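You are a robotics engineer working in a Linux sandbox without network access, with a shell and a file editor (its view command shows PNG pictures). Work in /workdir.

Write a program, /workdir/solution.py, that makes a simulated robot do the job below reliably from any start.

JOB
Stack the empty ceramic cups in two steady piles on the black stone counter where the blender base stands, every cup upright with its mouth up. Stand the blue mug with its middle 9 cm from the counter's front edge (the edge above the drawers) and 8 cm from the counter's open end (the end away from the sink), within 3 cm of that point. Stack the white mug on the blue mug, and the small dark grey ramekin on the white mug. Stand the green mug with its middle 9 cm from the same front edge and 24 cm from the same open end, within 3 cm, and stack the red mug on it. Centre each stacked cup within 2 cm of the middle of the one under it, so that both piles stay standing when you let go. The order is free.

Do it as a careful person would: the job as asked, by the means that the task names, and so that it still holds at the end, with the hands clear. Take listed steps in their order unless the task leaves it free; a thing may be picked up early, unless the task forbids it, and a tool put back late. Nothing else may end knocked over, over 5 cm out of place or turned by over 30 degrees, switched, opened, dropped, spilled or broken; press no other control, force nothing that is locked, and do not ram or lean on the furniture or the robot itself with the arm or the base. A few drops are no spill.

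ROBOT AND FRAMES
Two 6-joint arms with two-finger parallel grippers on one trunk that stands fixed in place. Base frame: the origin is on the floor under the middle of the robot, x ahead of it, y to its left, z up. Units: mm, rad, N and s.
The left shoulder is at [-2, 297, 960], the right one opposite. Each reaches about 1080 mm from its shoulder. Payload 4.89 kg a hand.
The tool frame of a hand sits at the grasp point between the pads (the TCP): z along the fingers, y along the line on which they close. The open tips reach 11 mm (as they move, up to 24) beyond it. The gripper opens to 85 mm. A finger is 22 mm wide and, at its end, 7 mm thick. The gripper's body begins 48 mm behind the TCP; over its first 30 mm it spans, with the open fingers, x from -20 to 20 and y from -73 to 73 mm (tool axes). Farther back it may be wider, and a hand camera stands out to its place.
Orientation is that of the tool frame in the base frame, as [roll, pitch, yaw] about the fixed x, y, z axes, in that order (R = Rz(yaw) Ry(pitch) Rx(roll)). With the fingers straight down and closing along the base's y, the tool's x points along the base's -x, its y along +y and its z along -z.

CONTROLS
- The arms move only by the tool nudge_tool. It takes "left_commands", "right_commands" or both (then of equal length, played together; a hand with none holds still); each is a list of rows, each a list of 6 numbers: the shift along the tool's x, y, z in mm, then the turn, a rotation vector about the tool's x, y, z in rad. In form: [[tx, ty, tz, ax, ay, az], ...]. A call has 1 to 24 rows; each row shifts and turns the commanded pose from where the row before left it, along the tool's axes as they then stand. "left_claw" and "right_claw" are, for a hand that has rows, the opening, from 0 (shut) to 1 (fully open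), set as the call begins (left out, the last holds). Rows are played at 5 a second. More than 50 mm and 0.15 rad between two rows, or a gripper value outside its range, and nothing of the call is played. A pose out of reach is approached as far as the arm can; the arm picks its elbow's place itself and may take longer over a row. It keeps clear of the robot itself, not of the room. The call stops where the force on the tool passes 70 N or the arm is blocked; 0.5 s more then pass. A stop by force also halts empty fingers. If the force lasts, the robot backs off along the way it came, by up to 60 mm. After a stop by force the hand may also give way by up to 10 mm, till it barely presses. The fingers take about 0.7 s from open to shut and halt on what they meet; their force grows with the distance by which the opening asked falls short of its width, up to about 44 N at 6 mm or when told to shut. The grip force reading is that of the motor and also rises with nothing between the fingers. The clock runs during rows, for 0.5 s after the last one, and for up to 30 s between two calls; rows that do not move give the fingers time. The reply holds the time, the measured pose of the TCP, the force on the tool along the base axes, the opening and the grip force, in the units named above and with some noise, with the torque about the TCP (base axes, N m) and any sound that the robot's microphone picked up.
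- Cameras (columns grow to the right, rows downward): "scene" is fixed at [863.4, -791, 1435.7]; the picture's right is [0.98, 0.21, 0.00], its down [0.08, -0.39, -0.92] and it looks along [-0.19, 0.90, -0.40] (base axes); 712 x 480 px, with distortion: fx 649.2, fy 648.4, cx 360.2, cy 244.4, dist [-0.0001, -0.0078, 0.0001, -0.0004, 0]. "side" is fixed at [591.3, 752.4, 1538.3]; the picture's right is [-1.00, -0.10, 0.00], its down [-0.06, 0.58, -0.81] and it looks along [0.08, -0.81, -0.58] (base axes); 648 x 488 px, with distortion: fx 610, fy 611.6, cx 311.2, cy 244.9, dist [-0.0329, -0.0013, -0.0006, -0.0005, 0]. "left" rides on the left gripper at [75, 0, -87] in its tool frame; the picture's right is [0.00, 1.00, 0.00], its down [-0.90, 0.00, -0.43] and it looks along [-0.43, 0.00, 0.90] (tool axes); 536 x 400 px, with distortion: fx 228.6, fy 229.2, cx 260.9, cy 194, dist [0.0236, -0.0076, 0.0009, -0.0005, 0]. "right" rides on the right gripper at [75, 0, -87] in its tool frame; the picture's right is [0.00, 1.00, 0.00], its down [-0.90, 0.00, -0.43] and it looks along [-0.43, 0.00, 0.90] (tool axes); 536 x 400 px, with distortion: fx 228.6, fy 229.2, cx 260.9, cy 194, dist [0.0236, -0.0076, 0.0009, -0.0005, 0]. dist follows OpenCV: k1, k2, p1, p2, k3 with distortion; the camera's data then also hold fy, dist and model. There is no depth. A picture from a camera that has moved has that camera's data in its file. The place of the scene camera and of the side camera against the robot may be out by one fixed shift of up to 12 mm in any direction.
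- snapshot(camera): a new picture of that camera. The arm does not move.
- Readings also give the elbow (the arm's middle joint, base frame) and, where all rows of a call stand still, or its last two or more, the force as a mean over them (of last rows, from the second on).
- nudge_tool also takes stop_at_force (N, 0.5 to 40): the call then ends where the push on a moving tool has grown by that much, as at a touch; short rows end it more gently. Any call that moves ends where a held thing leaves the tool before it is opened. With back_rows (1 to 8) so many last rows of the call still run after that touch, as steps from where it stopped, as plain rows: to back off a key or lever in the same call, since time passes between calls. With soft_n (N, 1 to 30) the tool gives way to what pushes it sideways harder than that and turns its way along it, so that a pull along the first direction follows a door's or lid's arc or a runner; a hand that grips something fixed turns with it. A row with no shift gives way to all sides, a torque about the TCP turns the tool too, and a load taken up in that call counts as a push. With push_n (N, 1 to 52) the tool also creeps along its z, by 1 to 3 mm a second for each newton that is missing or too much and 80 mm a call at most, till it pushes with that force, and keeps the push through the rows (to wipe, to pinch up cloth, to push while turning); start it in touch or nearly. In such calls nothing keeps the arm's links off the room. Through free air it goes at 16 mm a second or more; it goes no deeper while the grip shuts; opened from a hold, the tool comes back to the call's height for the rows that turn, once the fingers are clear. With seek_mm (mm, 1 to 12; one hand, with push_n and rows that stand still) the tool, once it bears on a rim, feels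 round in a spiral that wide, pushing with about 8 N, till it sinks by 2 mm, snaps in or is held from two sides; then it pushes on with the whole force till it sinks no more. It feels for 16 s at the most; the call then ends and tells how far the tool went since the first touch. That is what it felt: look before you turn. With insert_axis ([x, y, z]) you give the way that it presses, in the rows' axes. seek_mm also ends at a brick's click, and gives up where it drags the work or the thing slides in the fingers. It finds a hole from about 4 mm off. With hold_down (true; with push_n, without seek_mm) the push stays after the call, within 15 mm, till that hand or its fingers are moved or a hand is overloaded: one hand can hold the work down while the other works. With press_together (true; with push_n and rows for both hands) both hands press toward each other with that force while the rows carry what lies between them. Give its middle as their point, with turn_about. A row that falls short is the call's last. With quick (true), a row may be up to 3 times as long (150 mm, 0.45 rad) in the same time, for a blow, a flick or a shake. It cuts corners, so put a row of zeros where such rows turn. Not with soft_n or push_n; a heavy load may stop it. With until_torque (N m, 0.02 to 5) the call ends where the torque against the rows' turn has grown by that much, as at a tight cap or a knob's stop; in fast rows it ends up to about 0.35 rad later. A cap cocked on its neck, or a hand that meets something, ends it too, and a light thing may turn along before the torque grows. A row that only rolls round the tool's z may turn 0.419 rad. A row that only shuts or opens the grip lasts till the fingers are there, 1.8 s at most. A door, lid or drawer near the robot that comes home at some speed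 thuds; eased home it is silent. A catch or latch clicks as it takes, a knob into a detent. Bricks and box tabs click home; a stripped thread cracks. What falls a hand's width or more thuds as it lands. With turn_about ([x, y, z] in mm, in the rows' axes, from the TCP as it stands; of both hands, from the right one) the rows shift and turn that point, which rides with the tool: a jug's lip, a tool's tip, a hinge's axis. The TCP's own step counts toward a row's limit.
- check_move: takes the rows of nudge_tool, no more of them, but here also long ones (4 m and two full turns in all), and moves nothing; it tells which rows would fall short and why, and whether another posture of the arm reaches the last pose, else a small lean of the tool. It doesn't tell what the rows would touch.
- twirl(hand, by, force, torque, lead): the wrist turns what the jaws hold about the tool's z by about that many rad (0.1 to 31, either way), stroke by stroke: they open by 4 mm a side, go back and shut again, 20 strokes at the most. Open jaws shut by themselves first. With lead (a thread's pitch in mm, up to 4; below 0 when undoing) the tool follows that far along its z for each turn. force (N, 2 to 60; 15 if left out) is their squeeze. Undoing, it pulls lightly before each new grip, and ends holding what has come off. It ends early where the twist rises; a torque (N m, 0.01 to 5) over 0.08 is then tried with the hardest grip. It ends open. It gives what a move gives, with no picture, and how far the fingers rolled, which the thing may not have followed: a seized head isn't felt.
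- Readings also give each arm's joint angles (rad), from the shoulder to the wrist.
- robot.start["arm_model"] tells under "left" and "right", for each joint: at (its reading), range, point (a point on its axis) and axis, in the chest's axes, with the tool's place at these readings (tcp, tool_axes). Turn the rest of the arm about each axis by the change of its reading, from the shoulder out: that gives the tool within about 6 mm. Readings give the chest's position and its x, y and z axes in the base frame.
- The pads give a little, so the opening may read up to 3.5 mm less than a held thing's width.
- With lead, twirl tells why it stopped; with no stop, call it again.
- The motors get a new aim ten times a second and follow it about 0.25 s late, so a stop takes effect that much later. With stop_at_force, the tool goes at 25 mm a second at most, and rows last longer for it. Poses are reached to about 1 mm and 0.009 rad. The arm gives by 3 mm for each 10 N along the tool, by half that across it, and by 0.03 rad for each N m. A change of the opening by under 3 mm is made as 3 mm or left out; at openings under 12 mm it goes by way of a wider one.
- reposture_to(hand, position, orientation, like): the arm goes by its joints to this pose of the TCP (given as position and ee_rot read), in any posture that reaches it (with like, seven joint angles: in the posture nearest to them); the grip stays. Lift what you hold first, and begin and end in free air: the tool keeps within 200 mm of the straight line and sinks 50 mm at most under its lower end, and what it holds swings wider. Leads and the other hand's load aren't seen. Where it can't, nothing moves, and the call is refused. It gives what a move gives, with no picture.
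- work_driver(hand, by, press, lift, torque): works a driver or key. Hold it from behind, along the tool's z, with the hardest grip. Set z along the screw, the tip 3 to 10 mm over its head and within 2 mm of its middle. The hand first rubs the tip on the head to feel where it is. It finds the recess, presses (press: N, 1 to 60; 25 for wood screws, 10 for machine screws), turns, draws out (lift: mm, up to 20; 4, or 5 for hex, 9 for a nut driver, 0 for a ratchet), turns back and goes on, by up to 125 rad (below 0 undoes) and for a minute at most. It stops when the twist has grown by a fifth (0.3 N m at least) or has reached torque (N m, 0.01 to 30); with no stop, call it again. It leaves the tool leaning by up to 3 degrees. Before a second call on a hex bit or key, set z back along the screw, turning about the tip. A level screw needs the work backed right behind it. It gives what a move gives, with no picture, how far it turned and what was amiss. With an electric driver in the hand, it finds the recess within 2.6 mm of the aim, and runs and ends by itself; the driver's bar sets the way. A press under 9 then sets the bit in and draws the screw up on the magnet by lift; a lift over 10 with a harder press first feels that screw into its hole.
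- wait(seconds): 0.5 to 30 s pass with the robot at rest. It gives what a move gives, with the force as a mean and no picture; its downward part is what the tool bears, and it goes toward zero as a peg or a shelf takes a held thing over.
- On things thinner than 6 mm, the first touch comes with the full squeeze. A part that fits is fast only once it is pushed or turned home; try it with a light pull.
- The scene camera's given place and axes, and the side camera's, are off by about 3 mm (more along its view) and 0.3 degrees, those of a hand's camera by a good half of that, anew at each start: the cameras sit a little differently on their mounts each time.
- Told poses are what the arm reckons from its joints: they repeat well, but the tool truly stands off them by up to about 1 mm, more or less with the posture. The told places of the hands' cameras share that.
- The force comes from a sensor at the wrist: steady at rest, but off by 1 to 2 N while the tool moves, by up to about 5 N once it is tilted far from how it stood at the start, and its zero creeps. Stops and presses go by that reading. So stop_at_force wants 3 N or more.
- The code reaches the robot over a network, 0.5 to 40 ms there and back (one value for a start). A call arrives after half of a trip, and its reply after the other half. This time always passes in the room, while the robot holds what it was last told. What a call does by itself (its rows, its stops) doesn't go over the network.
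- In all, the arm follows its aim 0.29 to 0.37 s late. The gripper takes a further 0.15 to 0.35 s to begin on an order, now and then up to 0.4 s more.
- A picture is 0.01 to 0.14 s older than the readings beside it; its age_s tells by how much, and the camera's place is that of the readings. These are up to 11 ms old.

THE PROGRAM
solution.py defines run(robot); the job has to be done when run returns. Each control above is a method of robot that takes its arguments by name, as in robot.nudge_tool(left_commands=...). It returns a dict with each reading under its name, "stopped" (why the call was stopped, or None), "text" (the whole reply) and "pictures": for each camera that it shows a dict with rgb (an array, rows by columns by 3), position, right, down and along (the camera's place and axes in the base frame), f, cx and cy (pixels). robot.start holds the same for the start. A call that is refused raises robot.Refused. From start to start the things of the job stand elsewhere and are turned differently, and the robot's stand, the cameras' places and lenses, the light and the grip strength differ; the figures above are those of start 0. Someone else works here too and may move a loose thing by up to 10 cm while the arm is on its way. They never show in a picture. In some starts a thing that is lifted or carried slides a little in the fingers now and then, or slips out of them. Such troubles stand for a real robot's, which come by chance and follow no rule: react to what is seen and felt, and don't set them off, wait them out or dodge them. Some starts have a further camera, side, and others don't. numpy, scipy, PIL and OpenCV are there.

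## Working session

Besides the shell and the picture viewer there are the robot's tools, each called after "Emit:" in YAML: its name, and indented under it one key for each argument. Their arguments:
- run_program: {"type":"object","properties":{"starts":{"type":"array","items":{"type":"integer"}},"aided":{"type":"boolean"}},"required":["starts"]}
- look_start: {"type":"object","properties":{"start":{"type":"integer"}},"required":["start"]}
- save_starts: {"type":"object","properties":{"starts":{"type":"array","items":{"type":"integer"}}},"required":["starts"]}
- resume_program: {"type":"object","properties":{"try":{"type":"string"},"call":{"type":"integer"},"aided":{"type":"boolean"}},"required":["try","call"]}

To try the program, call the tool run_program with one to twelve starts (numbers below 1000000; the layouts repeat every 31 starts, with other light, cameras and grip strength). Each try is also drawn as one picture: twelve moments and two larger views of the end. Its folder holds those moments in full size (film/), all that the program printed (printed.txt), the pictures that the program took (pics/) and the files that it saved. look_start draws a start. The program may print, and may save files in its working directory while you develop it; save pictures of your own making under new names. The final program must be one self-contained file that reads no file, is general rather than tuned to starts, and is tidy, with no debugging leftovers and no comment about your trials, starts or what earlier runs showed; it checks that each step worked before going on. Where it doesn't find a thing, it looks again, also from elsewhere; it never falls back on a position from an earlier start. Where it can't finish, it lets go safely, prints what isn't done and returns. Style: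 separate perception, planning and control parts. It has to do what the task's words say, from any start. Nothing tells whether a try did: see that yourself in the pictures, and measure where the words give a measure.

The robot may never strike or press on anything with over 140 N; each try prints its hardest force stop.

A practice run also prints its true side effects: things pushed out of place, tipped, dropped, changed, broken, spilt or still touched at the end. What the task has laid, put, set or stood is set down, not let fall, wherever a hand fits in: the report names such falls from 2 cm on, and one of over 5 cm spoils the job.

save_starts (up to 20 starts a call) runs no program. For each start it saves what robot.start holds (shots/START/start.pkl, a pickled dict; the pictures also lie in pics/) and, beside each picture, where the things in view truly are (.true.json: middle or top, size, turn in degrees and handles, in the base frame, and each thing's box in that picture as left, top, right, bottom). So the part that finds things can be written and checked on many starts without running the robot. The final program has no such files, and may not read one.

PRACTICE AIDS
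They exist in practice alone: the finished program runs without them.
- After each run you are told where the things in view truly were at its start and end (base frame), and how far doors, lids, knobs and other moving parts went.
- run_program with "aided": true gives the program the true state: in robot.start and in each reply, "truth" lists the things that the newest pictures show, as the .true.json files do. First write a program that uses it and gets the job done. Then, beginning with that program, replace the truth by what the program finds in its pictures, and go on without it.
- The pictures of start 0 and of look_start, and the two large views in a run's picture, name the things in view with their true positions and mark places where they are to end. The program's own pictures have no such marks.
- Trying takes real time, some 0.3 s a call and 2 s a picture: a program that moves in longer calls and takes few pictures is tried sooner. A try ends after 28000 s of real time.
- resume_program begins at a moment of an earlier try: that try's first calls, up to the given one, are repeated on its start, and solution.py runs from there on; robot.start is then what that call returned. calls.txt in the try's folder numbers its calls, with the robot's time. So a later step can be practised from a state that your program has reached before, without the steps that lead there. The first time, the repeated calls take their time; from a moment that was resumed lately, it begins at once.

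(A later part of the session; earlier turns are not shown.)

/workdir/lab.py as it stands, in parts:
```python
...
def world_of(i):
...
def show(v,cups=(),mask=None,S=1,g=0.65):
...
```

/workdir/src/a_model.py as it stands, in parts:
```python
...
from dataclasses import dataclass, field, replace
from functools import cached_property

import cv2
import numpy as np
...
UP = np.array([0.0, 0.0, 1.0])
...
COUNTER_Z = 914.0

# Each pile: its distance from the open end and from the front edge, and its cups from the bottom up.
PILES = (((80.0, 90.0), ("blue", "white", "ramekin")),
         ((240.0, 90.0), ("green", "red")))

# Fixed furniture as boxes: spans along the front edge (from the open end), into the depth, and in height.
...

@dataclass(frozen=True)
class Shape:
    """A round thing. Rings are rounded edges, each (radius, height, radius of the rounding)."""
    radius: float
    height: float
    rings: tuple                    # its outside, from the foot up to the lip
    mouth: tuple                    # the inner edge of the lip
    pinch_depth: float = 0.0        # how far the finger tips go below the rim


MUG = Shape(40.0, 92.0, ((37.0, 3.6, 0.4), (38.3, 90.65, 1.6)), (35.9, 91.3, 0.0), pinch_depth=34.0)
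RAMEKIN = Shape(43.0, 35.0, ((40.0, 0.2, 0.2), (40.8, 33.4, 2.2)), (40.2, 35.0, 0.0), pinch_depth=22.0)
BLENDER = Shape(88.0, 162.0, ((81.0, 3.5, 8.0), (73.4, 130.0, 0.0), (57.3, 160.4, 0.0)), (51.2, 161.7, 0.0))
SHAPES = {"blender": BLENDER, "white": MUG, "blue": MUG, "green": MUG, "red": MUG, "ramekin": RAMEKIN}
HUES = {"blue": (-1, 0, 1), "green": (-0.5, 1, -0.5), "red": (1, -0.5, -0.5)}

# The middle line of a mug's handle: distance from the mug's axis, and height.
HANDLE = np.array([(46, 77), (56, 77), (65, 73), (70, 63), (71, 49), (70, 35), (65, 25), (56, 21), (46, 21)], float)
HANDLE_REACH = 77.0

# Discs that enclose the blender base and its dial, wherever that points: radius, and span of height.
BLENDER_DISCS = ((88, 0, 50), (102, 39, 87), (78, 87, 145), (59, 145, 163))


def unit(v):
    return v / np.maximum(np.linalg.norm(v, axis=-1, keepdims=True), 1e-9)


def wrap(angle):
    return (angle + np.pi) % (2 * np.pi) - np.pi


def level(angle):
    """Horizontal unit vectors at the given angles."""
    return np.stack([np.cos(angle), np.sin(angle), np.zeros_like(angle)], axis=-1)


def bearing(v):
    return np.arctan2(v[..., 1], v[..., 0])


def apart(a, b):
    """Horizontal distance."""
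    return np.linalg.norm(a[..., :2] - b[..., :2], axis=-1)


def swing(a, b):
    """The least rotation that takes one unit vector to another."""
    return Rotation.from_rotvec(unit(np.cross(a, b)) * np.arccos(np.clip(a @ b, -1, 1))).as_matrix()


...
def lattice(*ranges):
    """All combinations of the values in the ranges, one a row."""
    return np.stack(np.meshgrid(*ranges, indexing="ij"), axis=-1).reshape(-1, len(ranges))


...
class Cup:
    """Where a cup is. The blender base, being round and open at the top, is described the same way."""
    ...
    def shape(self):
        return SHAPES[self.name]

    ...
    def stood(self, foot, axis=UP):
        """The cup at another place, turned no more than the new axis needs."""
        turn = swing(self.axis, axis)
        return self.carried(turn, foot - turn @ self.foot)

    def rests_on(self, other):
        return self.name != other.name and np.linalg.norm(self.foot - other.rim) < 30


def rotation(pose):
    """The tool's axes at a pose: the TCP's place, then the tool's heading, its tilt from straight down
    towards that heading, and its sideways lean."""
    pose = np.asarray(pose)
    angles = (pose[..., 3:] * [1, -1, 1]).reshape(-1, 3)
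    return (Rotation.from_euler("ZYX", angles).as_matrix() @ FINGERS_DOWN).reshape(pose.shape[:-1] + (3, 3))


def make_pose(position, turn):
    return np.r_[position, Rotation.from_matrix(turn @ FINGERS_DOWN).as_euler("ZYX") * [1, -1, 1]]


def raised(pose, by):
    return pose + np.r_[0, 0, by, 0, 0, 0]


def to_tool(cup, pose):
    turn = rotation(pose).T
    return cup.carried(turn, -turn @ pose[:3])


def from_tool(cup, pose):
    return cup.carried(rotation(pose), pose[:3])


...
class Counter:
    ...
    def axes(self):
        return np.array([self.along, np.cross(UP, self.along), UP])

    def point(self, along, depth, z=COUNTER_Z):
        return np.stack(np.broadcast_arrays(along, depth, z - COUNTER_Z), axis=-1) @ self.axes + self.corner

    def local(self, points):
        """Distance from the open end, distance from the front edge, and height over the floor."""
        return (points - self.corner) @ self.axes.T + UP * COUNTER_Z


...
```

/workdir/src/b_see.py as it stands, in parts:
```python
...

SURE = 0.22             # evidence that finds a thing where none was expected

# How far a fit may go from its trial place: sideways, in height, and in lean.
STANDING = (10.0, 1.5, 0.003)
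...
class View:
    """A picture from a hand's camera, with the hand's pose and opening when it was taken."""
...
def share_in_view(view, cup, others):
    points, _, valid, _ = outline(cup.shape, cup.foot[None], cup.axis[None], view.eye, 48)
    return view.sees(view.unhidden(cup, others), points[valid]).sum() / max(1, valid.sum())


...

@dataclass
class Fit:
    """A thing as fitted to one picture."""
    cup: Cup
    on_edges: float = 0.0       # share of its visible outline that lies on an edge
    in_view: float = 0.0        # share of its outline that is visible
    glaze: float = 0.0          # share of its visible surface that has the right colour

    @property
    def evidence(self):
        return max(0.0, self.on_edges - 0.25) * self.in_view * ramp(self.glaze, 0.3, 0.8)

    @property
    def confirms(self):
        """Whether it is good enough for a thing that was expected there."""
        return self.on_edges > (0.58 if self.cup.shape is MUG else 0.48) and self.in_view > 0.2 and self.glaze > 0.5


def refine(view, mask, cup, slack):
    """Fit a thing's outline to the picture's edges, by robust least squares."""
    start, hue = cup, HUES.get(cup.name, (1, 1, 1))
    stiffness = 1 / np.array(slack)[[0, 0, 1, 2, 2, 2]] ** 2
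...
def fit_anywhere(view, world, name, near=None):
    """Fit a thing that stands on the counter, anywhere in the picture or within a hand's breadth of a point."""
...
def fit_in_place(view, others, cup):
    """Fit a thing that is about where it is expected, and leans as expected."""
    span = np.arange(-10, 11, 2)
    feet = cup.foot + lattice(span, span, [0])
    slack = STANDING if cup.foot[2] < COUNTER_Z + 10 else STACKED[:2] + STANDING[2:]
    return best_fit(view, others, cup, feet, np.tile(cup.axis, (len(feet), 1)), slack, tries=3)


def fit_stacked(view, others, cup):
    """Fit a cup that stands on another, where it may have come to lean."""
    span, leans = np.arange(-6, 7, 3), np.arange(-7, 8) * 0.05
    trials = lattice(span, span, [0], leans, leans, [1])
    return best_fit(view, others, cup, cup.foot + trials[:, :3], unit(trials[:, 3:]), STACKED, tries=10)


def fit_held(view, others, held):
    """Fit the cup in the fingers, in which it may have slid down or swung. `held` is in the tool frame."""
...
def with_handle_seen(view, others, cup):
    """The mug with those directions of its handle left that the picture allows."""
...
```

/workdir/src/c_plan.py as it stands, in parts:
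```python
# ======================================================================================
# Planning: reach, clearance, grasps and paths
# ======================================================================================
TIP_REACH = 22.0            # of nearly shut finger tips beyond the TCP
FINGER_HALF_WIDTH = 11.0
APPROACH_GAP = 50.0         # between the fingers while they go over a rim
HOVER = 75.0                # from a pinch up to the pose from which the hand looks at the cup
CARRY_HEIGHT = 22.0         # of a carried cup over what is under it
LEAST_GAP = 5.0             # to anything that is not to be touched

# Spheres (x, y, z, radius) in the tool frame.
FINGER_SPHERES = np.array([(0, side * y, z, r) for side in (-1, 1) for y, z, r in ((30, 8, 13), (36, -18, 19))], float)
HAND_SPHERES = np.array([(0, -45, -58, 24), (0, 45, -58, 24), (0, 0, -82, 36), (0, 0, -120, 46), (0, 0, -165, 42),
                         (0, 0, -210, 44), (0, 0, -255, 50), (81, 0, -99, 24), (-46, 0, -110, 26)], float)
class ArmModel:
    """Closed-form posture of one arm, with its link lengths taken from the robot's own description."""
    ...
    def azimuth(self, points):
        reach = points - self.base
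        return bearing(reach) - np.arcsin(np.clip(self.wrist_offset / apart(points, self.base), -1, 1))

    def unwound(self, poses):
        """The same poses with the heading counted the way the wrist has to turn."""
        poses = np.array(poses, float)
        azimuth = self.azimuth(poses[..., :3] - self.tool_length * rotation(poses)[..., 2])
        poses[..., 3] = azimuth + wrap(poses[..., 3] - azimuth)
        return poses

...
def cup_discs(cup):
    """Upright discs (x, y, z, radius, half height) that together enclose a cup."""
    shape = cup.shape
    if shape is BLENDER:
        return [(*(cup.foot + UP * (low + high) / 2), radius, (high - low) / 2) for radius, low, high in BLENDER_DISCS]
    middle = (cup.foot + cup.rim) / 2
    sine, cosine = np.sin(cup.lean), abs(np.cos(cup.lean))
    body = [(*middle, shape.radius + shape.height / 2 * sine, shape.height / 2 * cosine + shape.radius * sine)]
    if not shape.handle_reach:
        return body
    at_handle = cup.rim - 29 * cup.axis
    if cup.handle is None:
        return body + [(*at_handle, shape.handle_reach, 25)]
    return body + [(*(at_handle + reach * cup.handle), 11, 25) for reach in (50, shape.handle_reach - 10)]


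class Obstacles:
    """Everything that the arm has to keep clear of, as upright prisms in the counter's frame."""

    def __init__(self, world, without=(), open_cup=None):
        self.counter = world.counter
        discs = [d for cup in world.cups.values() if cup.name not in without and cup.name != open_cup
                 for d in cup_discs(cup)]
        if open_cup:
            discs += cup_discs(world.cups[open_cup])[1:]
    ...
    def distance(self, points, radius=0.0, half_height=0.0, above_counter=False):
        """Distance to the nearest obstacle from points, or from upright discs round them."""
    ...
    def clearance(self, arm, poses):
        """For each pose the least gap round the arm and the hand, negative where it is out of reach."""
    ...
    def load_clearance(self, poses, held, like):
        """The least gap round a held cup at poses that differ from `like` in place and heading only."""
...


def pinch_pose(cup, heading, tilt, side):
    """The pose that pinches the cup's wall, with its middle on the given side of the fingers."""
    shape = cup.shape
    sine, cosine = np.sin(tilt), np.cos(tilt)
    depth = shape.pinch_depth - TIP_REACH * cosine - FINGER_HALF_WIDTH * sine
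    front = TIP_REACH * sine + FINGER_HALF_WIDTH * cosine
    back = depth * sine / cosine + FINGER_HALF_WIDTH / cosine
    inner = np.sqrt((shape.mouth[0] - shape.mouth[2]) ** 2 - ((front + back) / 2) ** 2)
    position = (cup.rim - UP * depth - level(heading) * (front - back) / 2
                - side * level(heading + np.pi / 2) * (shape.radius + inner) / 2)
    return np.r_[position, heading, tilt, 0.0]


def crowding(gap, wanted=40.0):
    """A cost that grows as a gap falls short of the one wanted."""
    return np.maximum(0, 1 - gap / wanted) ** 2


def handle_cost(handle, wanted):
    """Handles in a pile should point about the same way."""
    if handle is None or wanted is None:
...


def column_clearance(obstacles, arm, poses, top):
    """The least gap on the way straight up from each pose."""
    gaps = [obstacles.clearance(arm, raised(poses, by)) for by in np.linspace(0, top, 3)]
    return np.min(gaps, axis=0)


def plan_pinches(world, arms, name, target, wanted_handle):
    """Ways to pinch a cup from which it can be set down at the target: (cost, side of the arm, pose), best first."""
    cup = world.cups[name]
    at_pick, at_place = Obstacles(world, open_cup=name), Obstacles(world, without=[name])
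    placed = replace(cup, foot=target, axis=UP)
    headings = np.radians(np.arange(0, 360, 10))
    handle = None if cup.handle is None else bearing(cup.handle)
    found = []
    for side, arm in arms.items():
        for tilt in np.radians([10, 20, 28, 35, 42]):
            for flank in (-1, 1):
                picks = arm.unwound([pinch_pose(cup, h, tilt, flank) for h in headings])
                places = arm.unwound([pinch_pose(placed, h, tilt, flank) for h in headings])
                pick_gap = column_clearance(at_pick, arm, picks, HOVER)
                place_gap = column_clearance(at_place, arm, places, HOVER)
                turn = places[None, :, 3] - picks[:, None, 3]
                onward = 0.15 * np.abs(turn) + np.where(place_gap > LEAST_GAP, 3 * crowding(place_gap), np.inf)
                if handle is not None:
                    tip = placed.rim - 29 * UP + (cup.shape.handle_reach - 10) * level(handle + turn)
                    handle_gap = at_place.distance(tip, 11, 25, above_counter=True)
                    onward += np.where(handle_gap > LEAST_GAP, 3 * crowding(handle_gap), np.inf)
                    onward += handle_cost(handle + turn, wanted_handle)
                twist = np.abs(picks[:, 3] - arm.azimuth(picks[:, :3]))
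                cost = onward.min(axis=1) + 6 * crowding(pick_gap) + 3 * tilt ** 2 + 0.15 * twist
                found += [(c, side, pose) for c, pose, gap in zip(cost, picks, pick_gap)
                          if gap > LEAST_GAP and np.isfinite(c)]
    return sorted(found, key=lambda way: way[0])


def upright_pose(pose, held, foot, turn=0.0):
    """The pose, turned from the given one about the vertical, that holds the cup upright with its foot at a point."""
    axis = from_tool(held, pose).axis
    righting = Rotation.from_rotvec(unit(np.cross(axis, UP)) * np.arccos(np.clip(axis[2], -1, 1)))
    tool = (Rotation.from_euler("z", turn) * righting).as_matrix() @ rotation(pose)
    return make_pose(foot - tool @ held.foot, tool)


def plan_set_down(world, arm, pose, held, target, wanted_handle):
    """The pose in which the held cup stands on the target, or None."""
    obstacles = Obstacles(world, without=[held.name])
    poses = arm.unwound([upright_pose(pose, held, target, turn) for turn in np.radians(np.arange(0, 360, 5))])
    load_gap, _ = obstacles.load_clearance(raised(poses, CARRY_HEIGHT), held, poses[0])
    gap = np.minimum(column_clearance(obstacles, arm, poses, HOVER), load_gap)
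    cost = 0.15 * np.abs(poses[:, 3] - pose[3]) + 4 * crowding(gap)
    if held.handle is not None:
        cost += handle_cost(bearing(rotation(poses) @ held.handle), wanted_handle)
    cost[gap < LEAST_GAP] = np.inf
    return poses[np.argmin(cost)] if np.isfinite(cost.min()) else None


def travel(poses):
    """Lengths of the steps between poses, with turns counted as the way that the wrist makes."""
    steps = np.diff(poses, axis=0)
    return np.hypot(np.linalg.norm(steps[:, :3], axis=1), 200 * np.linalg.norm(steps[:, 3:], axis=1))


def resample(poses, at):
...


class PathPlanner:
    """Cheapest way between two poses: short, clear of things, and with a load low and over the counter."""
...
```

```bash
cd /workdir; python - <<'E'
s=open('/workdir/src/b_see.py').read()
s=s.rstrip()+'''


def follow_up(view, world, name, wanted):
    """Bring one known thing up to date with a picture: it is still there, has been moved, or is gone.

    Its place is measured anew where it is the one `wanted`. Returns whether the picture shows it."""
    cup, others = world.cups[name], world.others(name)
    exposure = share_in_view(view, cup, others) * (np.linalg.norm(cup.rim - view.eye) < SHARP_RANGE)
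    if exposure < 0.2:
        return False
    stacked = cup.foot[2] > COUNTER_Z + 10
    fit = fit_stacked(view, others, cup) if stacked and wanted else fit_in_place(view, others, cup)
    if not fit.confirms:
        moved = fit_anywhere(view, world, name, near=cup.foot * [1, 1, 0] + UP * COUNTER_Z)
        if moved.evidence < max(SURE, 2 * fit.evidence):
            if exposure > 0.75 and fit.evidence < 0.15 and cup.shape is not BLENDER:
                world.lose(name)
            return False
        world.cups[name] = with_handle_seen(view, others, moved.cup)
    elif fit.evidence > SURE:
        seen = with_handle_seen(view, others, fit.cup)
        world.cups[name] = seen if wanted or apart(seen.foot, cup.foot) > 7 else replace(cup, handles=seen.handles)
    return True


def discover(view, world):
    """Add those of the missing things that a picture shows well. The blender's top must not pass for the ramekin."""
    for name in world.missing:
        if name != "ramekin" or "blender" in world.cups:
            fit = fit_anywhere(view, world, name)
            if fit.evidence > SURE and np.linalg.norm(fit.cup.rim - view.eye) < SHARP_RANGE + 100:
                world.cups[name] = with_handle_seen(view, world.others(name), fit.cup)


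'''
s=s.replace('''SURE = 0.22             # evidence that finds a thing where none was expected
''','''SURE = 0.22             # evidence that finds a thing where none was expected
SHARP_RANGE = 500.0     # up to which a hand's camera shows a cup well
''')
open('/workdir/src/b_see.py','w').write(s)
s=open('/workdir/src/a_model.py').read()
a=s.index('@dataclass\nclass World')
s=s[:a]+'''@dataclass
class World:
    counter: Counter
    cups: dict = field(default_factory=dict)            # those that stand at a known place, by name
    last_seen: dict = field(default_factory=dict)       # where those were that have gone from their place

    @property
    def missing(self):
        return [name for name in SHAPES if name not in self.cups]

    def others(self, name):
        return [cup for cup in self.cups.values() if cup.name != name]

    def on_top_of(self, name):
        return next((cup.name for cup in self.cups.values() if cup.rests_on(self.cups[name])), None)

    def lose(self, name):
        self.last_seen[name] = self.cups.pop(name).foot


'''
s=s.replace('''# Each pile: its distance from the open end and from the front edge, and its cups from the bottom up.
PILES = (((80.0, 90.0), ("blue", "white", "ramekin")),
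         ((240.0, 90.0), ("green", "red")))
''','''# The job, in the order of doing: a cup goes on a spot (from the open end, from the front edge) or on another cup.
SPOTS = {"blue": (80.0, 90.0), "green": (240.0, 90.0)}
STACKED_ON = {"white": "blue", "red": "green", "ramekin": "white"}
ORDER = ("blue", "white", "green", "red", "ramekin")
''')
open('/workdir/src/a_model.py','w').write(s)

s=open('/workdir/src/c_plan.py').read()
def rep(a,b,n=1):
    global s
    assert s.count(a)==n,(a,s.count(a)); s=s.replace(a,b)
rep("# Planning: reach, clearance, grasps and paths","# Planning: what to move next, and the grasps, viewpoints and paths for it")
rep('''# Spheres (x, y, z, radius) in the tool frame.''','''CAMERA = np.array([75.0, 0.0, -87.0])           # in the tool frame
SIGHT = unit(np.array([-0.25, 0.0, 0.97]))      # a line of sight that passes well above the fingers in the picture

# Spheres (x, y, z, radius) in the tool frame.''')
a=s.index("    body = [(*middle");b=s.index("class Obstacles")
s=s[:a]+'''    body = (*middle, shape.radius + shape.height / 2 * sine, shape.height / 2 * cosine + shape.radius * sine)
    handles = cup.handles if len(cup.handles) < 6 else cup.handles[::2]
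    return [body] + [(*(middle + 3 * cup.axis + reach * handle), 11, 35)
                     for handle in handles for reach in (50, HANDLE_REACH - 10)]


'''+s[b:]
a=s.index("def pinch_pose");b=s.index("def crowding")
s=s[:a]+s[b:]
a=s.index("def plan_pinches");b=s.index("def upright_pose")
s=s[:a]+'''@dataclass(frozen=True)
class Pinch:
    """A way to take a cup by its wall, one finger inside and one outside."""
    side: str           # which arm
    heading: float
    tilt: float
    flank: int          # to which side of the fingers the cup's middle lies

    def pose(self, cup):
        sine, cosine = np.sin(self.tilt), np.cos(self.tilt)
        depth = cup.shape.pinch_depth - TIP_REACH * cosine - FINGER_HALF_WIDTH * sine
        front = TIP_REACH * sine + FINGER_HALF_WIDTH * cosine
        back = depth * sine / cosine + FINGER_HALF_WIDTH / cosine
        inner = np.sqrt(cup.shape.mouth[0] ** 2 - ((front + back) / 2) ** 2)
        offset = (UP * depth + level(self.heading) * (front - back) / 2
                  + self.flank * level(self.heading + np.pi / 2) * (cup.shape.radius + inner) / 2)
        upright = np.r_[cup.rim - offset, self.heading, self.tilt, 0.0]
        if cup.lean < 0.02:
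            return upright
        turn = swing(UP, cup.axis)
        return make_pose(cup.rim - turn @ offset, turn @ rotation(upright))


@dataclass
class Move:
    """A cup and where it is to go: on another cup, or on a point of the counter."""
    name: str
    onto: str = None
    spot: np.ndarray = None

    def seat(self, world):
        return self.spot if self.onto is None else world.cups[self.onto].rim

    def wanted_handle(self, world):
        """The bearing of the handle of the other mug in its pile, which the wrist then need not turn far for."""
        partner = self.onto or next((upper for upper, lower in STACKED_ON.items() if lower == self.name), None)
        handle = world.cups[partner].handle if partner in world.cups else None
        return None if handle is None else bearing(handle)


def goal_move(world, name):
    return Move(name, spot=world.counter.point(*SPOTS[name])) if name in SPOTS else Move(name, onto=STACKED_ON[name])


def in_place(world, name, most_lean):
    """Whether a cup, and all that is under it, stands as the job asks, with room to spare."""
    if name not in world.cups or (name in STACKED_ON and not in_place(world, STACKED_ON[name], UPRIGHT)):
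        return False
    cup, seat = world.cups[name], goal_move(world, name).seat(world)
    return apart(cup.foot, seat) < (18 if name in SPOTS else 12) and abs(cup.foot[2] - seat[2]) < 15 and cup.lean < most_lean


def free_spot(world, name, near):
    """An open spot on the counter, clear of the piles' places, at which a cup can wait."""
    spots = world.counter.point(*lattice(np.arange(70, 481, 15), np.arange(80, 321, 15)).T)
    gap = Obstacles(world, without=[name]).distance(spots + UP * 46, HANDLE_REACH, 46, above_counter=True)
    for spot in SPOTS.values():
        gap = np.minimum(gap, apart(spots, world.counter.point(*spot)) - 2 * HANDLE_REACH + 30)
    return spots[np.argmin(crowding(gap, 50.0) + apart(spots, near) / 800)]


def move_aside(world, name):
    """The move that clears a cup away, or the topmost of those that stand on it."""
    while world.on_top_of(name):
        name = world.on_top_of(name)
    return Move(name, spot=free_spot(world, name, world.cups[name].foot))


def useful_moves(world, most_lean):
    """Moves that bring the job on, best first. `most_lean` gives for each cup the lean that it may keep."""
    open_cups = [name for name in ORDER if name in world.cups and not in_place(world, name, most_lean[name])]
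    due = [name for name in open_cups if name in SPOTS or STACKED_ON[name] in world.cups.keys() - set(open_cups)]
    for name in due:
        move = goal_move(world, name)
        in_the_way = [other for other in open_cups if other != name
                      and np.linalg.norm(world.cups[other].foot - move.seat(world)) < 110]
        if world.on_top_of(name):
            yield move_aside(world, name)
        else:
            yield move_aside(world, in_the_way[0]) if in_the_way else move
    for name in due:
        for other in sorted(open_cups, key=lambda other: apart(world.cups[other].foot, world.cups[name].foot))[:3]:
            move = move_aside(world, other)
            if apart(move.spot, world.cups[move.name].foot) > 40:
                yield move


def plan_pinches(world, arms, move):
    """Ways to pinch a cup from which it can be set down where it is to go, best first."""
    cup = world.cups[move.name]
    at_pick, at_place = Obstacles(world, open_cup=cup.name), Obstacles(world, without=[cup.name])
    placed, wanted_handle = cup.stood(move.seat(world)), move.wanted_handle(world)
    found = []
    for side, tilt, flank in product(arms, np.radians([12, 20, 28, 35, 42]), (-1, 1)):
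        arm = arms[side]
        pinches = [Pinch(side, heading, tilt, flank) for heading in np.radians(np.arange(0, 360, 10))]
        picks, places = (arm.unwound([pinch.pose(at) for pinch in pinches]) for at in (cup, placed))
        pick_gap, place_gap = column_clearance(at_pick, arm, picks), column_clearance(at_place, arm, places)
        turn = places[None, :, 3] - picks[:, None, 3]
        onward = 0.15 * np.abs(turn) + np.where(place_gap > LEAST_GAP, 3 * crowding(place_gap), np.inf)
        if cup.handle is not None:
            handle = bearing(cup.handle) + turn
            tip = placed.foot + 49 * UP + (HANDLE_REACH - 10) * level(handle)
            handle_gap = at_place.distance(tip, 11, 35, above_counter=True)
            onward += np.where(handle_gap > LEAST_GAP, 3 * crowding(handle_gap), np.inf)
            onward += handle_cost(handle, wanted_handle)
        twist = np.abs(picks[:, 3] - arm.azimuth(picks[:, :3]))
        cost = onward.min(axis=1) + 6 * crowding(pick_gap) + 8 * (tilt - BEST_TILT) ** 2 + 0.15 * twist
        found += [(c, pinch) for c, pinch, gap in zip(cost, pinches, pick_gap) if gap > LEAST_GAP and np.isfinite(c)]
    return [pinch for _, pinch in sorted(found, key=lambda way: way[0])]


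def plan_looks(world, arms, aim, distance, earlier_eyes):
    """Poses from which a hand's camera sees a point, from another side than before: (arm, pose), best first."""
    trials = lattice(distance * np.array([0.8, 1.0, 1.2]), np.radians(np.arange(0, 360, 15)), np.radians([0, 15, 30]))
    poses = np.c_[np.zeros((len(trials), 3)), trials[:, 1:], np.zeros(len(trials))]
    sights = rotation(poses) @ SIGHT
    poses[:, :3] = aim - sights * trials[:, :1] - rotation(poses) @ CAMERA
    screens = Obstacles(world, without=[cup.name for cup in world.cups.values() if apart(cup.foot, aim) < 100])
    line = aim - sights[:, None] * trials[:, :1, None] * np.linspace(0.15, 0.9, 12)[:, None]
    cost = 6 * crowding(screens.distance(line, above_counter=True).min(axis=1), 50.0) + trials[:, 0] / distance
    cost += 4 * (trials[:, 2] - BEST_TILT) ** 2
    for eye in earlier_eyes:
        cost += 3 * np.exp(-(np.linalg.norm(sights - unit(aim - eye), axis=1) / 0.45) ** 2)
    over_unseen = poses[:, 2] > COUNTER_Z + 60 + max([SHAPES[name].height for name in world.missing], default=0)
    found = []
    for side, arm in arms.items():
        reached = arm.unwound(poses)
        gap = Obstacles(world).clearance(arm, reached)
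        total = cost + 4 * crowding(gap, 70.0) + 0.3 * np.abs(reached[:, 3] - arm.azimuth(reached[:, :3]))
        total += 0.5 * (np.sign(reached[:, 1]) != np.sign(arm.base[1]))
        found += [(total[i], side, reached[i]) for i in np.flatnonzero(over_unseen & (gap > 25))]
    return [(side, pose) for _, side, pose in sorted(found, key=lambda way: way[0])]


def least_seen_spot(world, views):
    """The part of the counter that the pictures so far have shown least of."""
    spots = world.counter.point(*lattice((400, 230, 70), (300, 490, 120)).T)
    spots = [spot for spot in spots if all(apart(cup.foot, spot) > 2 * cup.shape.radius - 40 for cup in world.cups.values())]

    def showings(spot):
        return sum(share_in_view(view, Cup("ramekin", spot), world.others(None)) > 0.8
                   and np.linalg.norm(view.eye - spot) < SHARP_RANGE for view in views)

    return min(spots, key=showings)


'''+s[b:]
rep('''def column_clearance(obstacles, arm, poses, top):
    """The least gap on the way straight up from each pose."""
    gaps = [obstacles.clearance(arm, raised(poses, by)) for by in np.linspace(0, top, 3)]
    return np.min(gaps, axis=0)
''','''def column_clearance(obstacles, arm, poses):
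    """The least gap on the way straight up from each pose."""
    return np.min([obstacles.clearance(arm, raised(poses, by)) for by in (0, HOVER / 2, HOVER)], axis=0)
''')
a=s.index("def upright_pose");b=s.index("def travel")
s=s[:a]+'''def upright_pose(pose, held, foot, turn=0.0):
    """The pose, turned from the given one about the vertical, that holds the cup upright with its foot at a point."""
    tool = Rotation.from_euler("z", turn).as_matrix() @ swing(from_tool(held, pose).axis, UP) @ rotation(pose)
    return make_pose(foot - tool @ held.foot, tool)


def plan_set_down(world, arm, pose, held, move):
    """The pose in which the held cup stands where it is to go, or None."""
    obstacles = Obstacles(world)
    poses = arm.unwound([upright_pose(pose, held, move.seat(world), turn) for turn in np.radians(np.arange(0, 360, 5))])
    load_gap, _ = obstacles.load_clearance(raised(poses, CARRY_HEIGHT), held, poses[0])
    gap = np.minimum(column_clearance(obstacles, arm, poses), load_gap)
    cost = 0.15 * np.abs(poses[:, 3] - pose[3]) + 4 * crowding(gap)
    if held.handle is not None:
        cost += handle_cost(bearing(rotation(poses) @ held.handle), move.wanted_handle(world))
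    cost[gap < LEAST_GAP] = np.inf
    return poses[np.argmin(cost)] if np.isfinite(cost.min()) else None


'''+s[b:]
rep('''LEAST_GAP = 5.0             # to anything that is not to be touched
''','''LEAST_GAP = 5.0             # to anything that is not to be touched
BEST_TILT = 0.33            # of the hand, for its camera to see a held cup's foot and the rim under it
STRAIGHT = np.radians(4.5)  # a cup that leans more is set down again,
UPRIGHT = np.radians(10)    # though not over and over as long as it leans less than this
''')
open('/workdir/src/c_plan.py','w').write(s)
s=open('/workdir/src/a_model.py').read()
s=s.replace("from functools import cached_property\n","from functools import cached_property\nfrom itertools import product\n")
open('/workdir/src/a_model.py','w').write(s)
E
cat > src/d_control.py <<'E'
# ======================================================================================
# Control: moving, feeling and looking with one hand
# ======================================================================================

FULL_OPENING = 85.0
WALL_OPENING = (2.5, 16.0)      # what the opening reads with a cup's wall between the fingers
MAX_ROWS = 24
FAST, CARRYING, CAREFUL, CREEPING = 32.0, 14.0, 5.0, 1.2        # mm a row


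class Setback(Exception):
    """A step did not work out."""


class Hand:
    def __init__(self, robot, side):
        self.robot, self.side = robot, side
        self.arm = ArmModel(robot.start, side)
        self.reply = robot.start
        self.held = None        # the cup in the fingers, in the tool frame

    def reading(self, name):
        return np.array(self.reply[f"{self.side}_{name}"], float)

    @property
    def pose(self):
        turn = Rotation.from_euler("xyz", self.reading("ee_rot")).as_matrix()
        return self.arm.unwound(make_pose(self.reading("position"), turn))

    @property
    def pinching(self):
        return WALL_OPENING[0] < self.reading("opening") < WALL_OPENING[1]

    @property
    def load(self):
        return from_tool(self.held, self.pose)

    def view(self):
        picture = self.robot.snapshot(camera=self.side)["pictures"][self.side]
        return View(picture, self.pose, float(self.reading("opening")))

    def play(self, poses, gap=None, **options):
        """Go through the poses, one a row. Returns why the robot stopped early, or None."""
        poses = np.vstack([self.pose, poses])
        turns = rotation(poses)
        shifts = np.einsum("nji,nj->ni", turns[:-1], np.diff(poses[:, :3], axis=0))
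        twists = Rotation.from_matrix(np.einsum("nji,njk->nik", turns[:-1], turns[1:])).as_rotvec()
        options[f"{self.side}_commands"] = np.c_[shifts, twists].tolist()
        if gap is not None:
            options[f"{self.side}_claw"] = gap / FULL_OPENING
        try:
            self.reply = self.robot.nudge_tool(**options)
        except self.robot.Refused as refusal:
            raise Setback(f"the {self.side} arm refused a move: {refusal}") from refusal
        return self.reply["stopped"]

    def glide(self, path, step, gap=None, **options):
        """Follow a path, easing in and out, and come to rest. Returns why it stopped early, or None."""
        path = np.vstack([self.pose, path])
        rows = int(travel(path).sum() / step * 1.25) + 1
        pace = np.minimum(np.minimum(np.arange(rows) + 1, rows - np.arange(rows)), max(1, rows / 6))
        poses = resample(path, np.r_[np.cumsum(pace) / pace.sum(), 1, 1])
        for part in np.array_split(poses, (len(poses) - 1) // MAX_ROWS + 1):
            stopped = self.play(part, gap, **options)
            if stopped:
                return stopped
        return None

    def follow(self, path, step, gap=None):
        """Follow a path on which nothing is to be met."""
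        stopped = self.glide(path, step, gap)
        if stopped:
            raise Setback(f"the {self.side} arm was stopped: {stopped}")

    def feel_towards(self, pose, step, force):
        """Go towards a pose as far as the first touch. Returns whether there was one."""
        return bool(self.glide([pose], step, stop_at_force=force))

    def set_gap(self, gap):
        """Open or shut the fingers and give them time."""
        self.play([self.pose] * 5, gap)


E
cat > src/e_job.py <<'E'
# ======================================================================================
# The job
# ======================================================================================

OUTWARD = {"left": 1, "right": -1}
MAX_ROUNDS = 24         # of moving a cup, good or bad
MAX_LOOKS = 6           # in one search
NEAR_LOOK, FAR_LOOK = 280.0, 380.0


def rest_pose(side):
    """Beside the trunk, out of the other arm's way."""
    return np.array([330.0, 430.0 * OUTWARD[side], 1230.0, 0.0, 0.0, 0.0])


class Job:
    def __init__(self, robot):
        self.hands = {side: Hand(robot, side) for side in OUTWARD}
        self.arms = {side: hand.arm for side, hand in self.hands.items()}
        self.world = None
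        self.set_downs = dict.fromkeys(ORDER, 0)
        self.searches = dict.fromkeys(SHAPES, 0)

    # ---- getting about

    def go(self, hand, pose, gap=None):
        """Take an empty hand to a pose. Returns whether there was a way."""
        path = PathPlanner(Obstacles(self.world), hand.arm, hand.pose, hand.arm.unwound(pose)).plan()
        if path is not None:
            hand.follow(path[1:], FAST, gap)
        return path is not None

    def rest(self, side):
        hand = self.hands[side]
        if travel(np.array([hand.pose, rest_pose(side)]))[0] > 20 and not self.go(hand, rest_pose(side)):
            raise Setback(f"the {side} arm finds no way back")

    def use(self, side):
        """The hand of that side, once the other one is out of its way."""
        for other in self.hands.keys() - {side}:
            self.rest(other)
        return self.hands[side]

    def rise(self, hand):
        """Draw an empty hand straight up, over the rims, as far as there is room."""
        poses = np.array([raised(hand.pose, by) for by in np.arange(0, HOVER + 1, 5)])
        room = np.cumprod(Obstacles(World(self.world.counter)).clearance(hand.arm, poses) > 0)
        hand.follow([poses[max(0, room.sum() - 1)]], CARRYING)

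    # ---- looking

    def look(self, hand, wanted=()):
        """Take a picture and bring the world up to date. Returns the view and the names of the things seen."""
        view, world = hand.view(), self.world
        if hand.held is not None:
            fit = fit_held(view, world.others(None), hand.held)
            if not (hand.pinching and fit.confirms):
                raise Setback(f"the {hand.held.name} cup is not seen in the fingers")
            hand.held = to_tool(fit.cup, view.pose)
            world = replace(world, cups={**world.cups, fit.cup.name: fit.cup})
        seen = {name for name in sorted(self.world.cups, key=lambda name: name not in wanted)
                if follow_up(view, world, name, name in wanted)}
        self.world.cups = {name: world.cups[name] for name in self.world.cups if name in world.cups}
        return view, seen

    def look_at(self, aim, distance, earlier, wanted=()):
        """Look at a point, from another side than in the earlier views, and add the new view to these."""
        for side, pose in plan_looks(self.world, self.arms, aim, distance, [view.eye for view in earlier])[:8]:
            hand = self.use(side)
            if self.go(hand, pose, FULL_OPENING):
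                view, seen = self.look(hand, wanted)
                discover(view, self.world)
                earlier.append(view)
                return seen
        raise Setback("no place to look from can be reached")

    def find_counter(self):
        """Find the counter's corner roughly from both sides of the trunk, then closely from over the counter."""
        for ahead, tilt in ((340, 0.15), (280, 0.0), (340, 0.4)):
            for side, hand in self.hands.items():
                hand.follow([[ahead, 230 * OUTWARD[side], 1260, -0.3 * OUTWARD[side], tilt, 0]], FAST, FULL_OPENING)
            rough = find_counter([hand.view() for hand in self.hands.values()])
            if rough is None:
                continue
            self.world = World(rough)
            hand = self.use("right")
            if self.go(hand, np.r_[rough.point(190, 110, 1210), bearing(rough.axes[1]), 0, 0]):
                view = hand.view()
                counter = find_counter([view], rough)
                if counter is not None and apart(counter.corner, rough.corner) < 40:
                    self.world = World(counter)
                    discover(view, self.world)
                    return view
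            self.rest("right")
        self.world = None
        raise Setback("the counter's corner is not found")

    def search(self, views):
        """Look round until the things, and the directions of the mugs' handles, are known."""
        world = self.world
        missing = [name for name in world.missing if self.searches[name] < 2]
        for name in missing:
            self.searches[name] += 1
        for turn in range(MAX_LOOKS):
            lost = [name for name in missing if name not in world.cups]
            vague = [cup for cup in world.cups.values() if cup.shape is MUG and cup.handle is None]
            if lost and lost[0] in world.last_seen and turn < 2:
                self.look_at(world.last_seen[lost[0]] * [1, 1, 0] + UP * (COUNTER_Z + 40), FAR_LOOK, views)
            elif lost:
                self.look_at(least_seen_spot(world, views) + UP * 40, FAR_LOOK, views)
            elif vague and turn < MAX_LOOKS - 2:
                self.look_at(vague[0].rim, NEAR_LOOK, views, [vague[0].name])
            else:
                break
        for name in world.cups:
            self.searches[name] = 0

    def inspect(self):
        """Look at the cups that are in place, from a second and third side if need be. Returns those not seen."""
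        unseen, views = {name for name in ORDER if in_place(self.world, name, UPRIGHT)}, []
        while unseen and len(views) < 3:
            aim = np.mean([self.world.cups[name].rim for name in unseen], axis=0) - UP * 30
            unseen = (unseen - self.look_at(aim, NEAR_LOOK, views)) & self.world.cups.keys()
        return unseen

    # ---- taking a cup

    def take(self, pinches, name):
        """Pinch a cup and lift it, looking on the way down whether it is still where it was."""
        for pinch in pinches[:10]:
            hand = self.use(pinch.side)
            if self.go(hand, raised(pinch.pose(self.world.cups[name]), HOVER), APPROACH_GAP):
                break
        else:
            raise Setback(f"there is no way to the {name} cup")
        self.close_in(hand, pinch, name, SHAPES[name].pinch_depth + 10)
        self.close_in(hand, pinch, name, 0.0)
        self.confirm(hand, name, 6.0)
        hand.set_gap(0.0)
        if not hand.pinching:
            hand.set_gap(APPROACH_GAP)
            raise Setback(f"the fingers did not close on the {name} cup's wall")
        hand.held = to_tool(self.world.cups.pop(name), hand.pose)
        hand.follow([raised(hand.pose, CARRY_HEIGHT + 2)], CAREFUL)
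        self.look(hand)
        return hand

    def confirm(self, hand, name, tolerance):
        before = self.world.cups[name].rim
        if name not in self.look(hand, [name])[1]:
            if name in self.world.cups:
                self.world.lose(name)
            raise Setback(f"the {name} cup is not where it was")
        if apart(self.world.cups[name].rim, before) > tolerance:
            raise Setback(f"the {name} cup has been moved")

    def close_in(self, hand, pinch, name, height):
        """Look at the cup, then bring the open fingers to a height over the pinch."""
        self.confirm(hand, name, 14.0)
        pose = hand.arm.unwound(pinch.pose(self.world.cups[name]))
        if column_clearance(Obstacles(self.world, open_cup=name), hand.arm, pose[None])[0] < 1:
            raise Setback(f"there is less room at the {name} cup than it seemed")
        if hand.feel_towards(raised(pose, height), CAREFUL, force=5.0):
            raise Setback(f"the fingers met something on their way to the {name} cup")

    # ---- carrying it and setting it down

    def carry(self, hand, move):
        """Bring the held cup over its seat, with a look at it and at the way before the last stretch."""
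        for last_stretch in (False, True):
            if move.onto is not None and move.onto not in self.world.cups:
                raise Setback(f"the {move.onto} cup has gone")
            pose = plan_set_down(self.world, hand.arm, hand.pose, hand.held, move)
            path = None if pose is None else \
                PathPlanner(Obstacles(self.world), hand.arm, hand.pose, raised(pose, CARRY_HEIGHT), hand.held).plan()
            if path is None:
                raise Setback(f"there is no way for the {move.name} cup")
            length = travel(path).sum()
            if last_stretch or length < 180:
                return hand.follow(path[1:], CARRYING)
            hand.follow(resample(path, np.linspace(0, 1 - 120 / length, 60)), CARRYING)
            self.look(hand)

    def seat_offset(self, hand, move):
        """Look at the held cup and at its seat. Returns how far its foot is from the seat."""
        if move.onto is None:
            self.look(hand)
        else:
            view, _ = self.look(hand)
            if move.onto not in self.world.cups:
                raise Setback(f"the {move.onto} cup has gone")
            others = self.world.others(move.onto) + [hand.load]
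            fit = fit_in_place(view, others, self.world.cups[move.onto])
            if not fit.confirms:
                raise Setback(f"the {move.onto} cup is not seen under the {move.name} cup")
            self.world.cups[move.onto] = fit.cup
        return hand.load.foot - move.seat(self.world)

    def steer(self, hand, move, height):
        """Hold the cup upright at a height over its seat, as closely as the arm's readings allow."""
        seat = move.seat(self.world)
        for _ in range(3):
            hand.follow([hand.arm.unwound(upright_pose(hand.pose, hand.held, seat + UP * height))], CAREFUL)
            if apart(hand.load.foot, seat) < 0.4 or move.onto is None:
                break

    def seat(self, hand, move):
        """Centre the held cup over its seat by sight and lower it until it stands there."""
        tolerance = 8.0 if move.onto is None else 1.3 if hand.held.shape is MUG else 2.5
        for attempt in range(4):
            for _ in range(3):
                offset = self.seat_offset(hand, move)
                if np.hypot(*offset[:2]) < 2 + tolerance and hand.load.lean < 0.05:
                    break
                self.steer(hand, move, CARRY_HEIGHT)
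            self.steer(hand, move, 5.0)
            touched = hand.feel_towards(raised(hand.pose, -18), CREEPING, force=4.0)
            offset = self.seat_offset(hand, move)
            if touched and np.hypot(*offset[:2]) < tolerance * (1 + attempt / 3) and offset[2] < 6:
                return
            hand.follow([raised(hand.pose, 16)], CAREFUL)
        raise Setback(f"the {move.name} cup does not settle on its seat")

    def put(self, hand, move):
        """Carry the held cup to its seat, set it down, let go and see how it stands."""
        self.carry(hand, move)
        self.seat(hand, move)
        cup = hand.load
        hand.set_gap(APPROACH_GAP)
        hand.held = None
        self.world.cups[cup.name] = cup.stood(np.r_[cup.foot[:2], move.seat(self.world)[2]])
        self.set_downs[cup.name] += move.onto is not None
        self.rise(hand)
        self.confirm(hand, cup.name, np.inf)

    # ---- the whole

    def recover(self):
        """After a setback: set down what is still held, and draw the hands up from among the cups."""
        for hand in self.hands.values():
            if hand.held is not None:
                self.get_rid_of_load(hand)
            if Obstacles(self.world).clearance(hand.arm, raised(hand.pose, -20)[None])[0] < 15 or hand.pose[2] < 1040:
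                self.rise(hand)

    def get_rid_of_load(self, hand):
        name = hand.held.name
        for _ in range(2):
            if hand.held is not None and hand.pinching:
                try:
                    self.put(hand, Move(name, spot=free_spot(self.world, name, hand.load.foot)))
                except Setback as setback:
                    print(f"Setback: {setback}.")
        if hand.held is not None:
            if hand.pinching:
                hand.feel_towards(raised(hand.pose, COUNTER_Z - 15 - hand.load.foot[2]), CAREFUL, force=4.0)
                hand.set_gap(APPROACH_GAP)
            self.world.last_seen[name], hand.held = hand.load.foot, None
            self.rise(hand)

    def next_move(self):
        """The next move and the pinches for it, or None where there is nothing left that can be done."""
        most_lean = {name: STRAIGHT if count < 3 and name in self.world.cups and not self.world.on_top_of(name) else UPRIGHT
                     for name, count in self.set_downs.items()}
        for move in useful_moves(self.world, most_lean):
            pinches = plan_pinches(self.world, self.arms, move)
            if pinches:
                return move, pinches
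        return None

    def work(self):
        """Move cups until a last look shows that no more is to be done. Returns the cups that it did not show."""
        views = [self.find_counter()]
        unseen = None
        for _ in range(MAX_ROUNDS):
            try:
                self.search(views)
                views = []
                plan = self.next_move()
                if plan is not None:
                    move, pinches = plan
                    unseen = None
                    self.put(self.take(pinches, move.name), move)
                elif unseen is None:
                    unseen = self.inspect()
                else:
                    break
            except Setback as setback:
                print(f"Setback: {setback}.")
                self.recover()
        return unseen or set()


def run(robot):
    job, unseen = Job(robot), set()
    try:
        unseen = job.work()
        for side in job.hands:
            job.rest(side)
    except Setback as setback:
        print(f"Stopping: {setback}.")
    undone = [name for name in ORDER if job.world is None or not in_place(job.world, name, UPRIGHT)]
    if undone:
        print("Not done: these cups are not in their places:", ", ".join(undone))
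    elif unseen:
        print("Both piles are built, but the last look did not show:", ", ".join(sorted(unseen)))
    else:
        print("Done: both piles stand.")
E
cat > src/x_dev.py <<'E'


# ---- DEV ONLY
import pickle, time, functools
_log = open("log.txt", "w", buffering=1)
_state = dict(n=0, job=None)
np.set_printoptions(precision=1, suppress=True, linewidth=220)
def L(*a): print(*a, file=_log)
_print = print
def print(*a, **k):
    _print(*a, **k)
    if 'file' not in k: _print('>>>', *a, file=_log)
def _wrap(cls, name, before=None, after=None):
    f = getattr(cls, name)
    @functools.wraps(f)
    def g(*a, **k):
        if before: before(*a, **k)
        r = f(*a, **k)
        if after: after(r, *a, **k)
        return r
    setattr(cls, name, g)
def _uv(p):
    j = _state['job']
    return j.world.counter.local(p) if j and j.world else p
def _view(self):
    r = self.robot.snapshot(camera=self.side); p = r["pictures"][self.side]; _state['n'] += 1
    j = _state['job']
    W = j.world and dict(corner=j.world.counter.corner, along=j.world.counter.along, cups={n: (c.foot, c.axis, c.handles) for n, c in j.world.cups.items()})
    H = self.held and (self.held.name, self.held.foot, self.held.axis, self.held.handles)
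    pickle.dump((p, self.pose, r.get('truth', []), float(self.reading('opening')), W, H), open(f"v{_state['n']:03}.pkl", 'wb'))
    L(f"  view {_state['n']} {self.side} t={self.reply['time_s']} at {_uv(self.pose[:3])} {np.degrees(self.pose[3:])} open {self.reading('opening')} F {self.reading('force')}")
    return View(p, self.pose, float(self.reading("opening")))
Hand.view = _view
_wrap(Job, '__init__', after=lambda r, j, *a: _state.update(job=j))
_wrap(Hand, 'play', after=lambda r, h, *a, **k: r and L('   stopped:', r[:150], _uv(h.pose[:3]), 'F', h.reading('force'), 'open', h.reading('opening')))
for _n in ('take', 'carry', 'seat', 'search', 'inspect', 'recover', 'rest', 'rise', 'get_rid_of_load'):
    _wrap(Job, _n, before=lambda j, *a, _n=_n, **k: L(_n, *[x for x in a if isinstance(x, (str, Move))], a[0][0] if _n == 'take' else ''))
_wrap(Job, 'seat_offset', after=lambda r, j, h, m: L('   offset', r.round(2).tolist(), 'lean', round(np.degrees(h.load.lean), 1)))
_wrap(Job, 'steer', after=lambda r, j, h, m, z: L('   steered', (h.load.foot - m.seat(j.world)).round(2).tolist()))
_wrap(Job, 'put', after=lambda r, j, h, m: L('PUT', m.name, _uv(j.world.cups[m.name].foot), 'lean', round(np.degrees(j.world.cups[m.name].lean), 1)))
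def _logfit(name):
    f = globals()[name]
    def g(view, *a, **k):
        r = f(view, *a, **k); c = r.cup
        extra = f" moved {to_tool(c, view.pose).foot - a[1].foot}" if name == 'fit_held' else ''
        L(f"      {name[4:]:9}{c.name:8}{r.evidence:.2f} ({r.on_edges:.2f} {r.in_view:.2f} {r.glaze:.2f}) {'ok' if r.confirms else '--'} {_uv(c.foot)} lean {np.degrees(c.lean):.1f} h{len(c.handles)}{extra}")
        return r
    globals()[name] = g
for _n in ('fit_anywhere', 'fit_in_place', 'fit_stacked', 'fit_held'): _logfit(_n)
E
cat > build.sh <<'E'
cd /workdir; cat src/a_model.py src/b_see.py src/c_plan.py src/d_control.py src/e_job.py > final.py
if [ "$1" = final ]; then cp final.py solution.py; else cat final.py src/x_dev.py > solution.py; fi
python -c "import ast;ast.parse(open('/workdir/solution.py').read())"
E
sh build.sh; tail -c 1500 src/c_plan.py | tail -5; python - <<'E'
exec(open('/workdir/lab.py').read())
for i in range(0,20,3):
    W=world_of(i); S=load(i); arms={s:ArmModel(S,s) for s in('left','right')}
    t=time.time(); m=next(useful_moves(W,dict.fromkeys(ORDER,STRAIGHT))); p=plan_pinches(W,arms,m); print(m.name,len(p),p[0],time.time()-t)
    for aim in (W.counter.point(400,300,954),W.counter.point(70,490,954)):
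        t=time.time(); s,q=plan_looks(W,arms,aim,380,[])[0]; print('  ',s,W.counter.local(q[:3]),np.degrees(q[3:]),time.time()-t)
E
```

```text
            options = [(cost + self.line_cost(chain[i], chain[j]) + 15, way + [j]) for i, (cost, way) in enumerate(best)]
            best.append(min(options))
        return chain[best[-1][1]] if np.isfinite(best[-1][0]) else None


blue 226 Pinch(side='right', heading=np.float64(1.5707963267948966), tilt=np.float64(0.3490658503988659), flank=1) 0.23349547386169434
   right [ 372.74  252.79 1154.09] [15. 15.  0.] 0.016703128814697266
   left [  -3.85  416.15 1133.16] [-0. 30.  0.] 0.016896963119506836
blue 293 Pinch(side='right', heading=np.float64(0.6981317007977318), tilt=np.float64(0.3490658503988659), flank=1) 0.2312636375427246
   right [ 372.74  252.79 1154.09] [15. 15.  0.] 0.01593184471130371
   left [  -3.85  416.15 1133.16] [ 0. 30.  0.] 0.018706798553466797
blue 225 Pinch(side='right', heading=np.float64(0.6981317007977318), tilt=np.float64(0.3490658503988659), flank=1) 0.240647554397583
   right [ 372.74  252.79 1154.09] [15. 15.  0.] 0.016722440719604492
   left [  -3.85  416.15 1133.16] [ 0. 30.  0.] 0.017212867736816406
blue 156 Pinch(side='right', heading=np.float64(0.6981317007977318), tilt=np.float64(0.3490658503988659), flank=1) 0.24219202995300293
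   right [ 372.74  252.79 1154.09] [15. 15.  0.] 0.017048358917236328
   left [  -3.85  416.15 1133.16] [ 0. 30.  0.] 0.017351388931274414
blue 257 Pinch(side='right', heading=np.float64(0.3490658503988659), tilt=np.float64(0.3490658503988659), flank=-1) 0.2449321746826172
   right [ 372.74  252.79 1154.09] [15. 15.  0.] 0.01671147346496582
   left [  -3.85  416.15 1133.16] [ 0. 30.  0.] 0.01719975471496582
blue 303 Pinch(side='right', heading=np.float64(0.6981317007977318), tilt=np.float64(0.3490658503988659), flank=1) 0.24825358390808105
   right [ 372.74  252.79 1154.09] [15. 15.  0.] 0.01663970947265625
   left [  -3.85  416.15 1133.16] [-0. 30.  0.] 0.017388105392456055
blue 273 Pinch(side='left', heading=np.float64(6.1086523819801535), tilt=np.float64(0.20943951023931956), flank=-1) 0.24401330947875977
   right [ 372.74  252.79 1154.09] [15. 15.  0.] 0.017176389694213867
   left [  -3.85  416.15 1133.16] [ 0. 30.  0.] 0.017416000366210938
```

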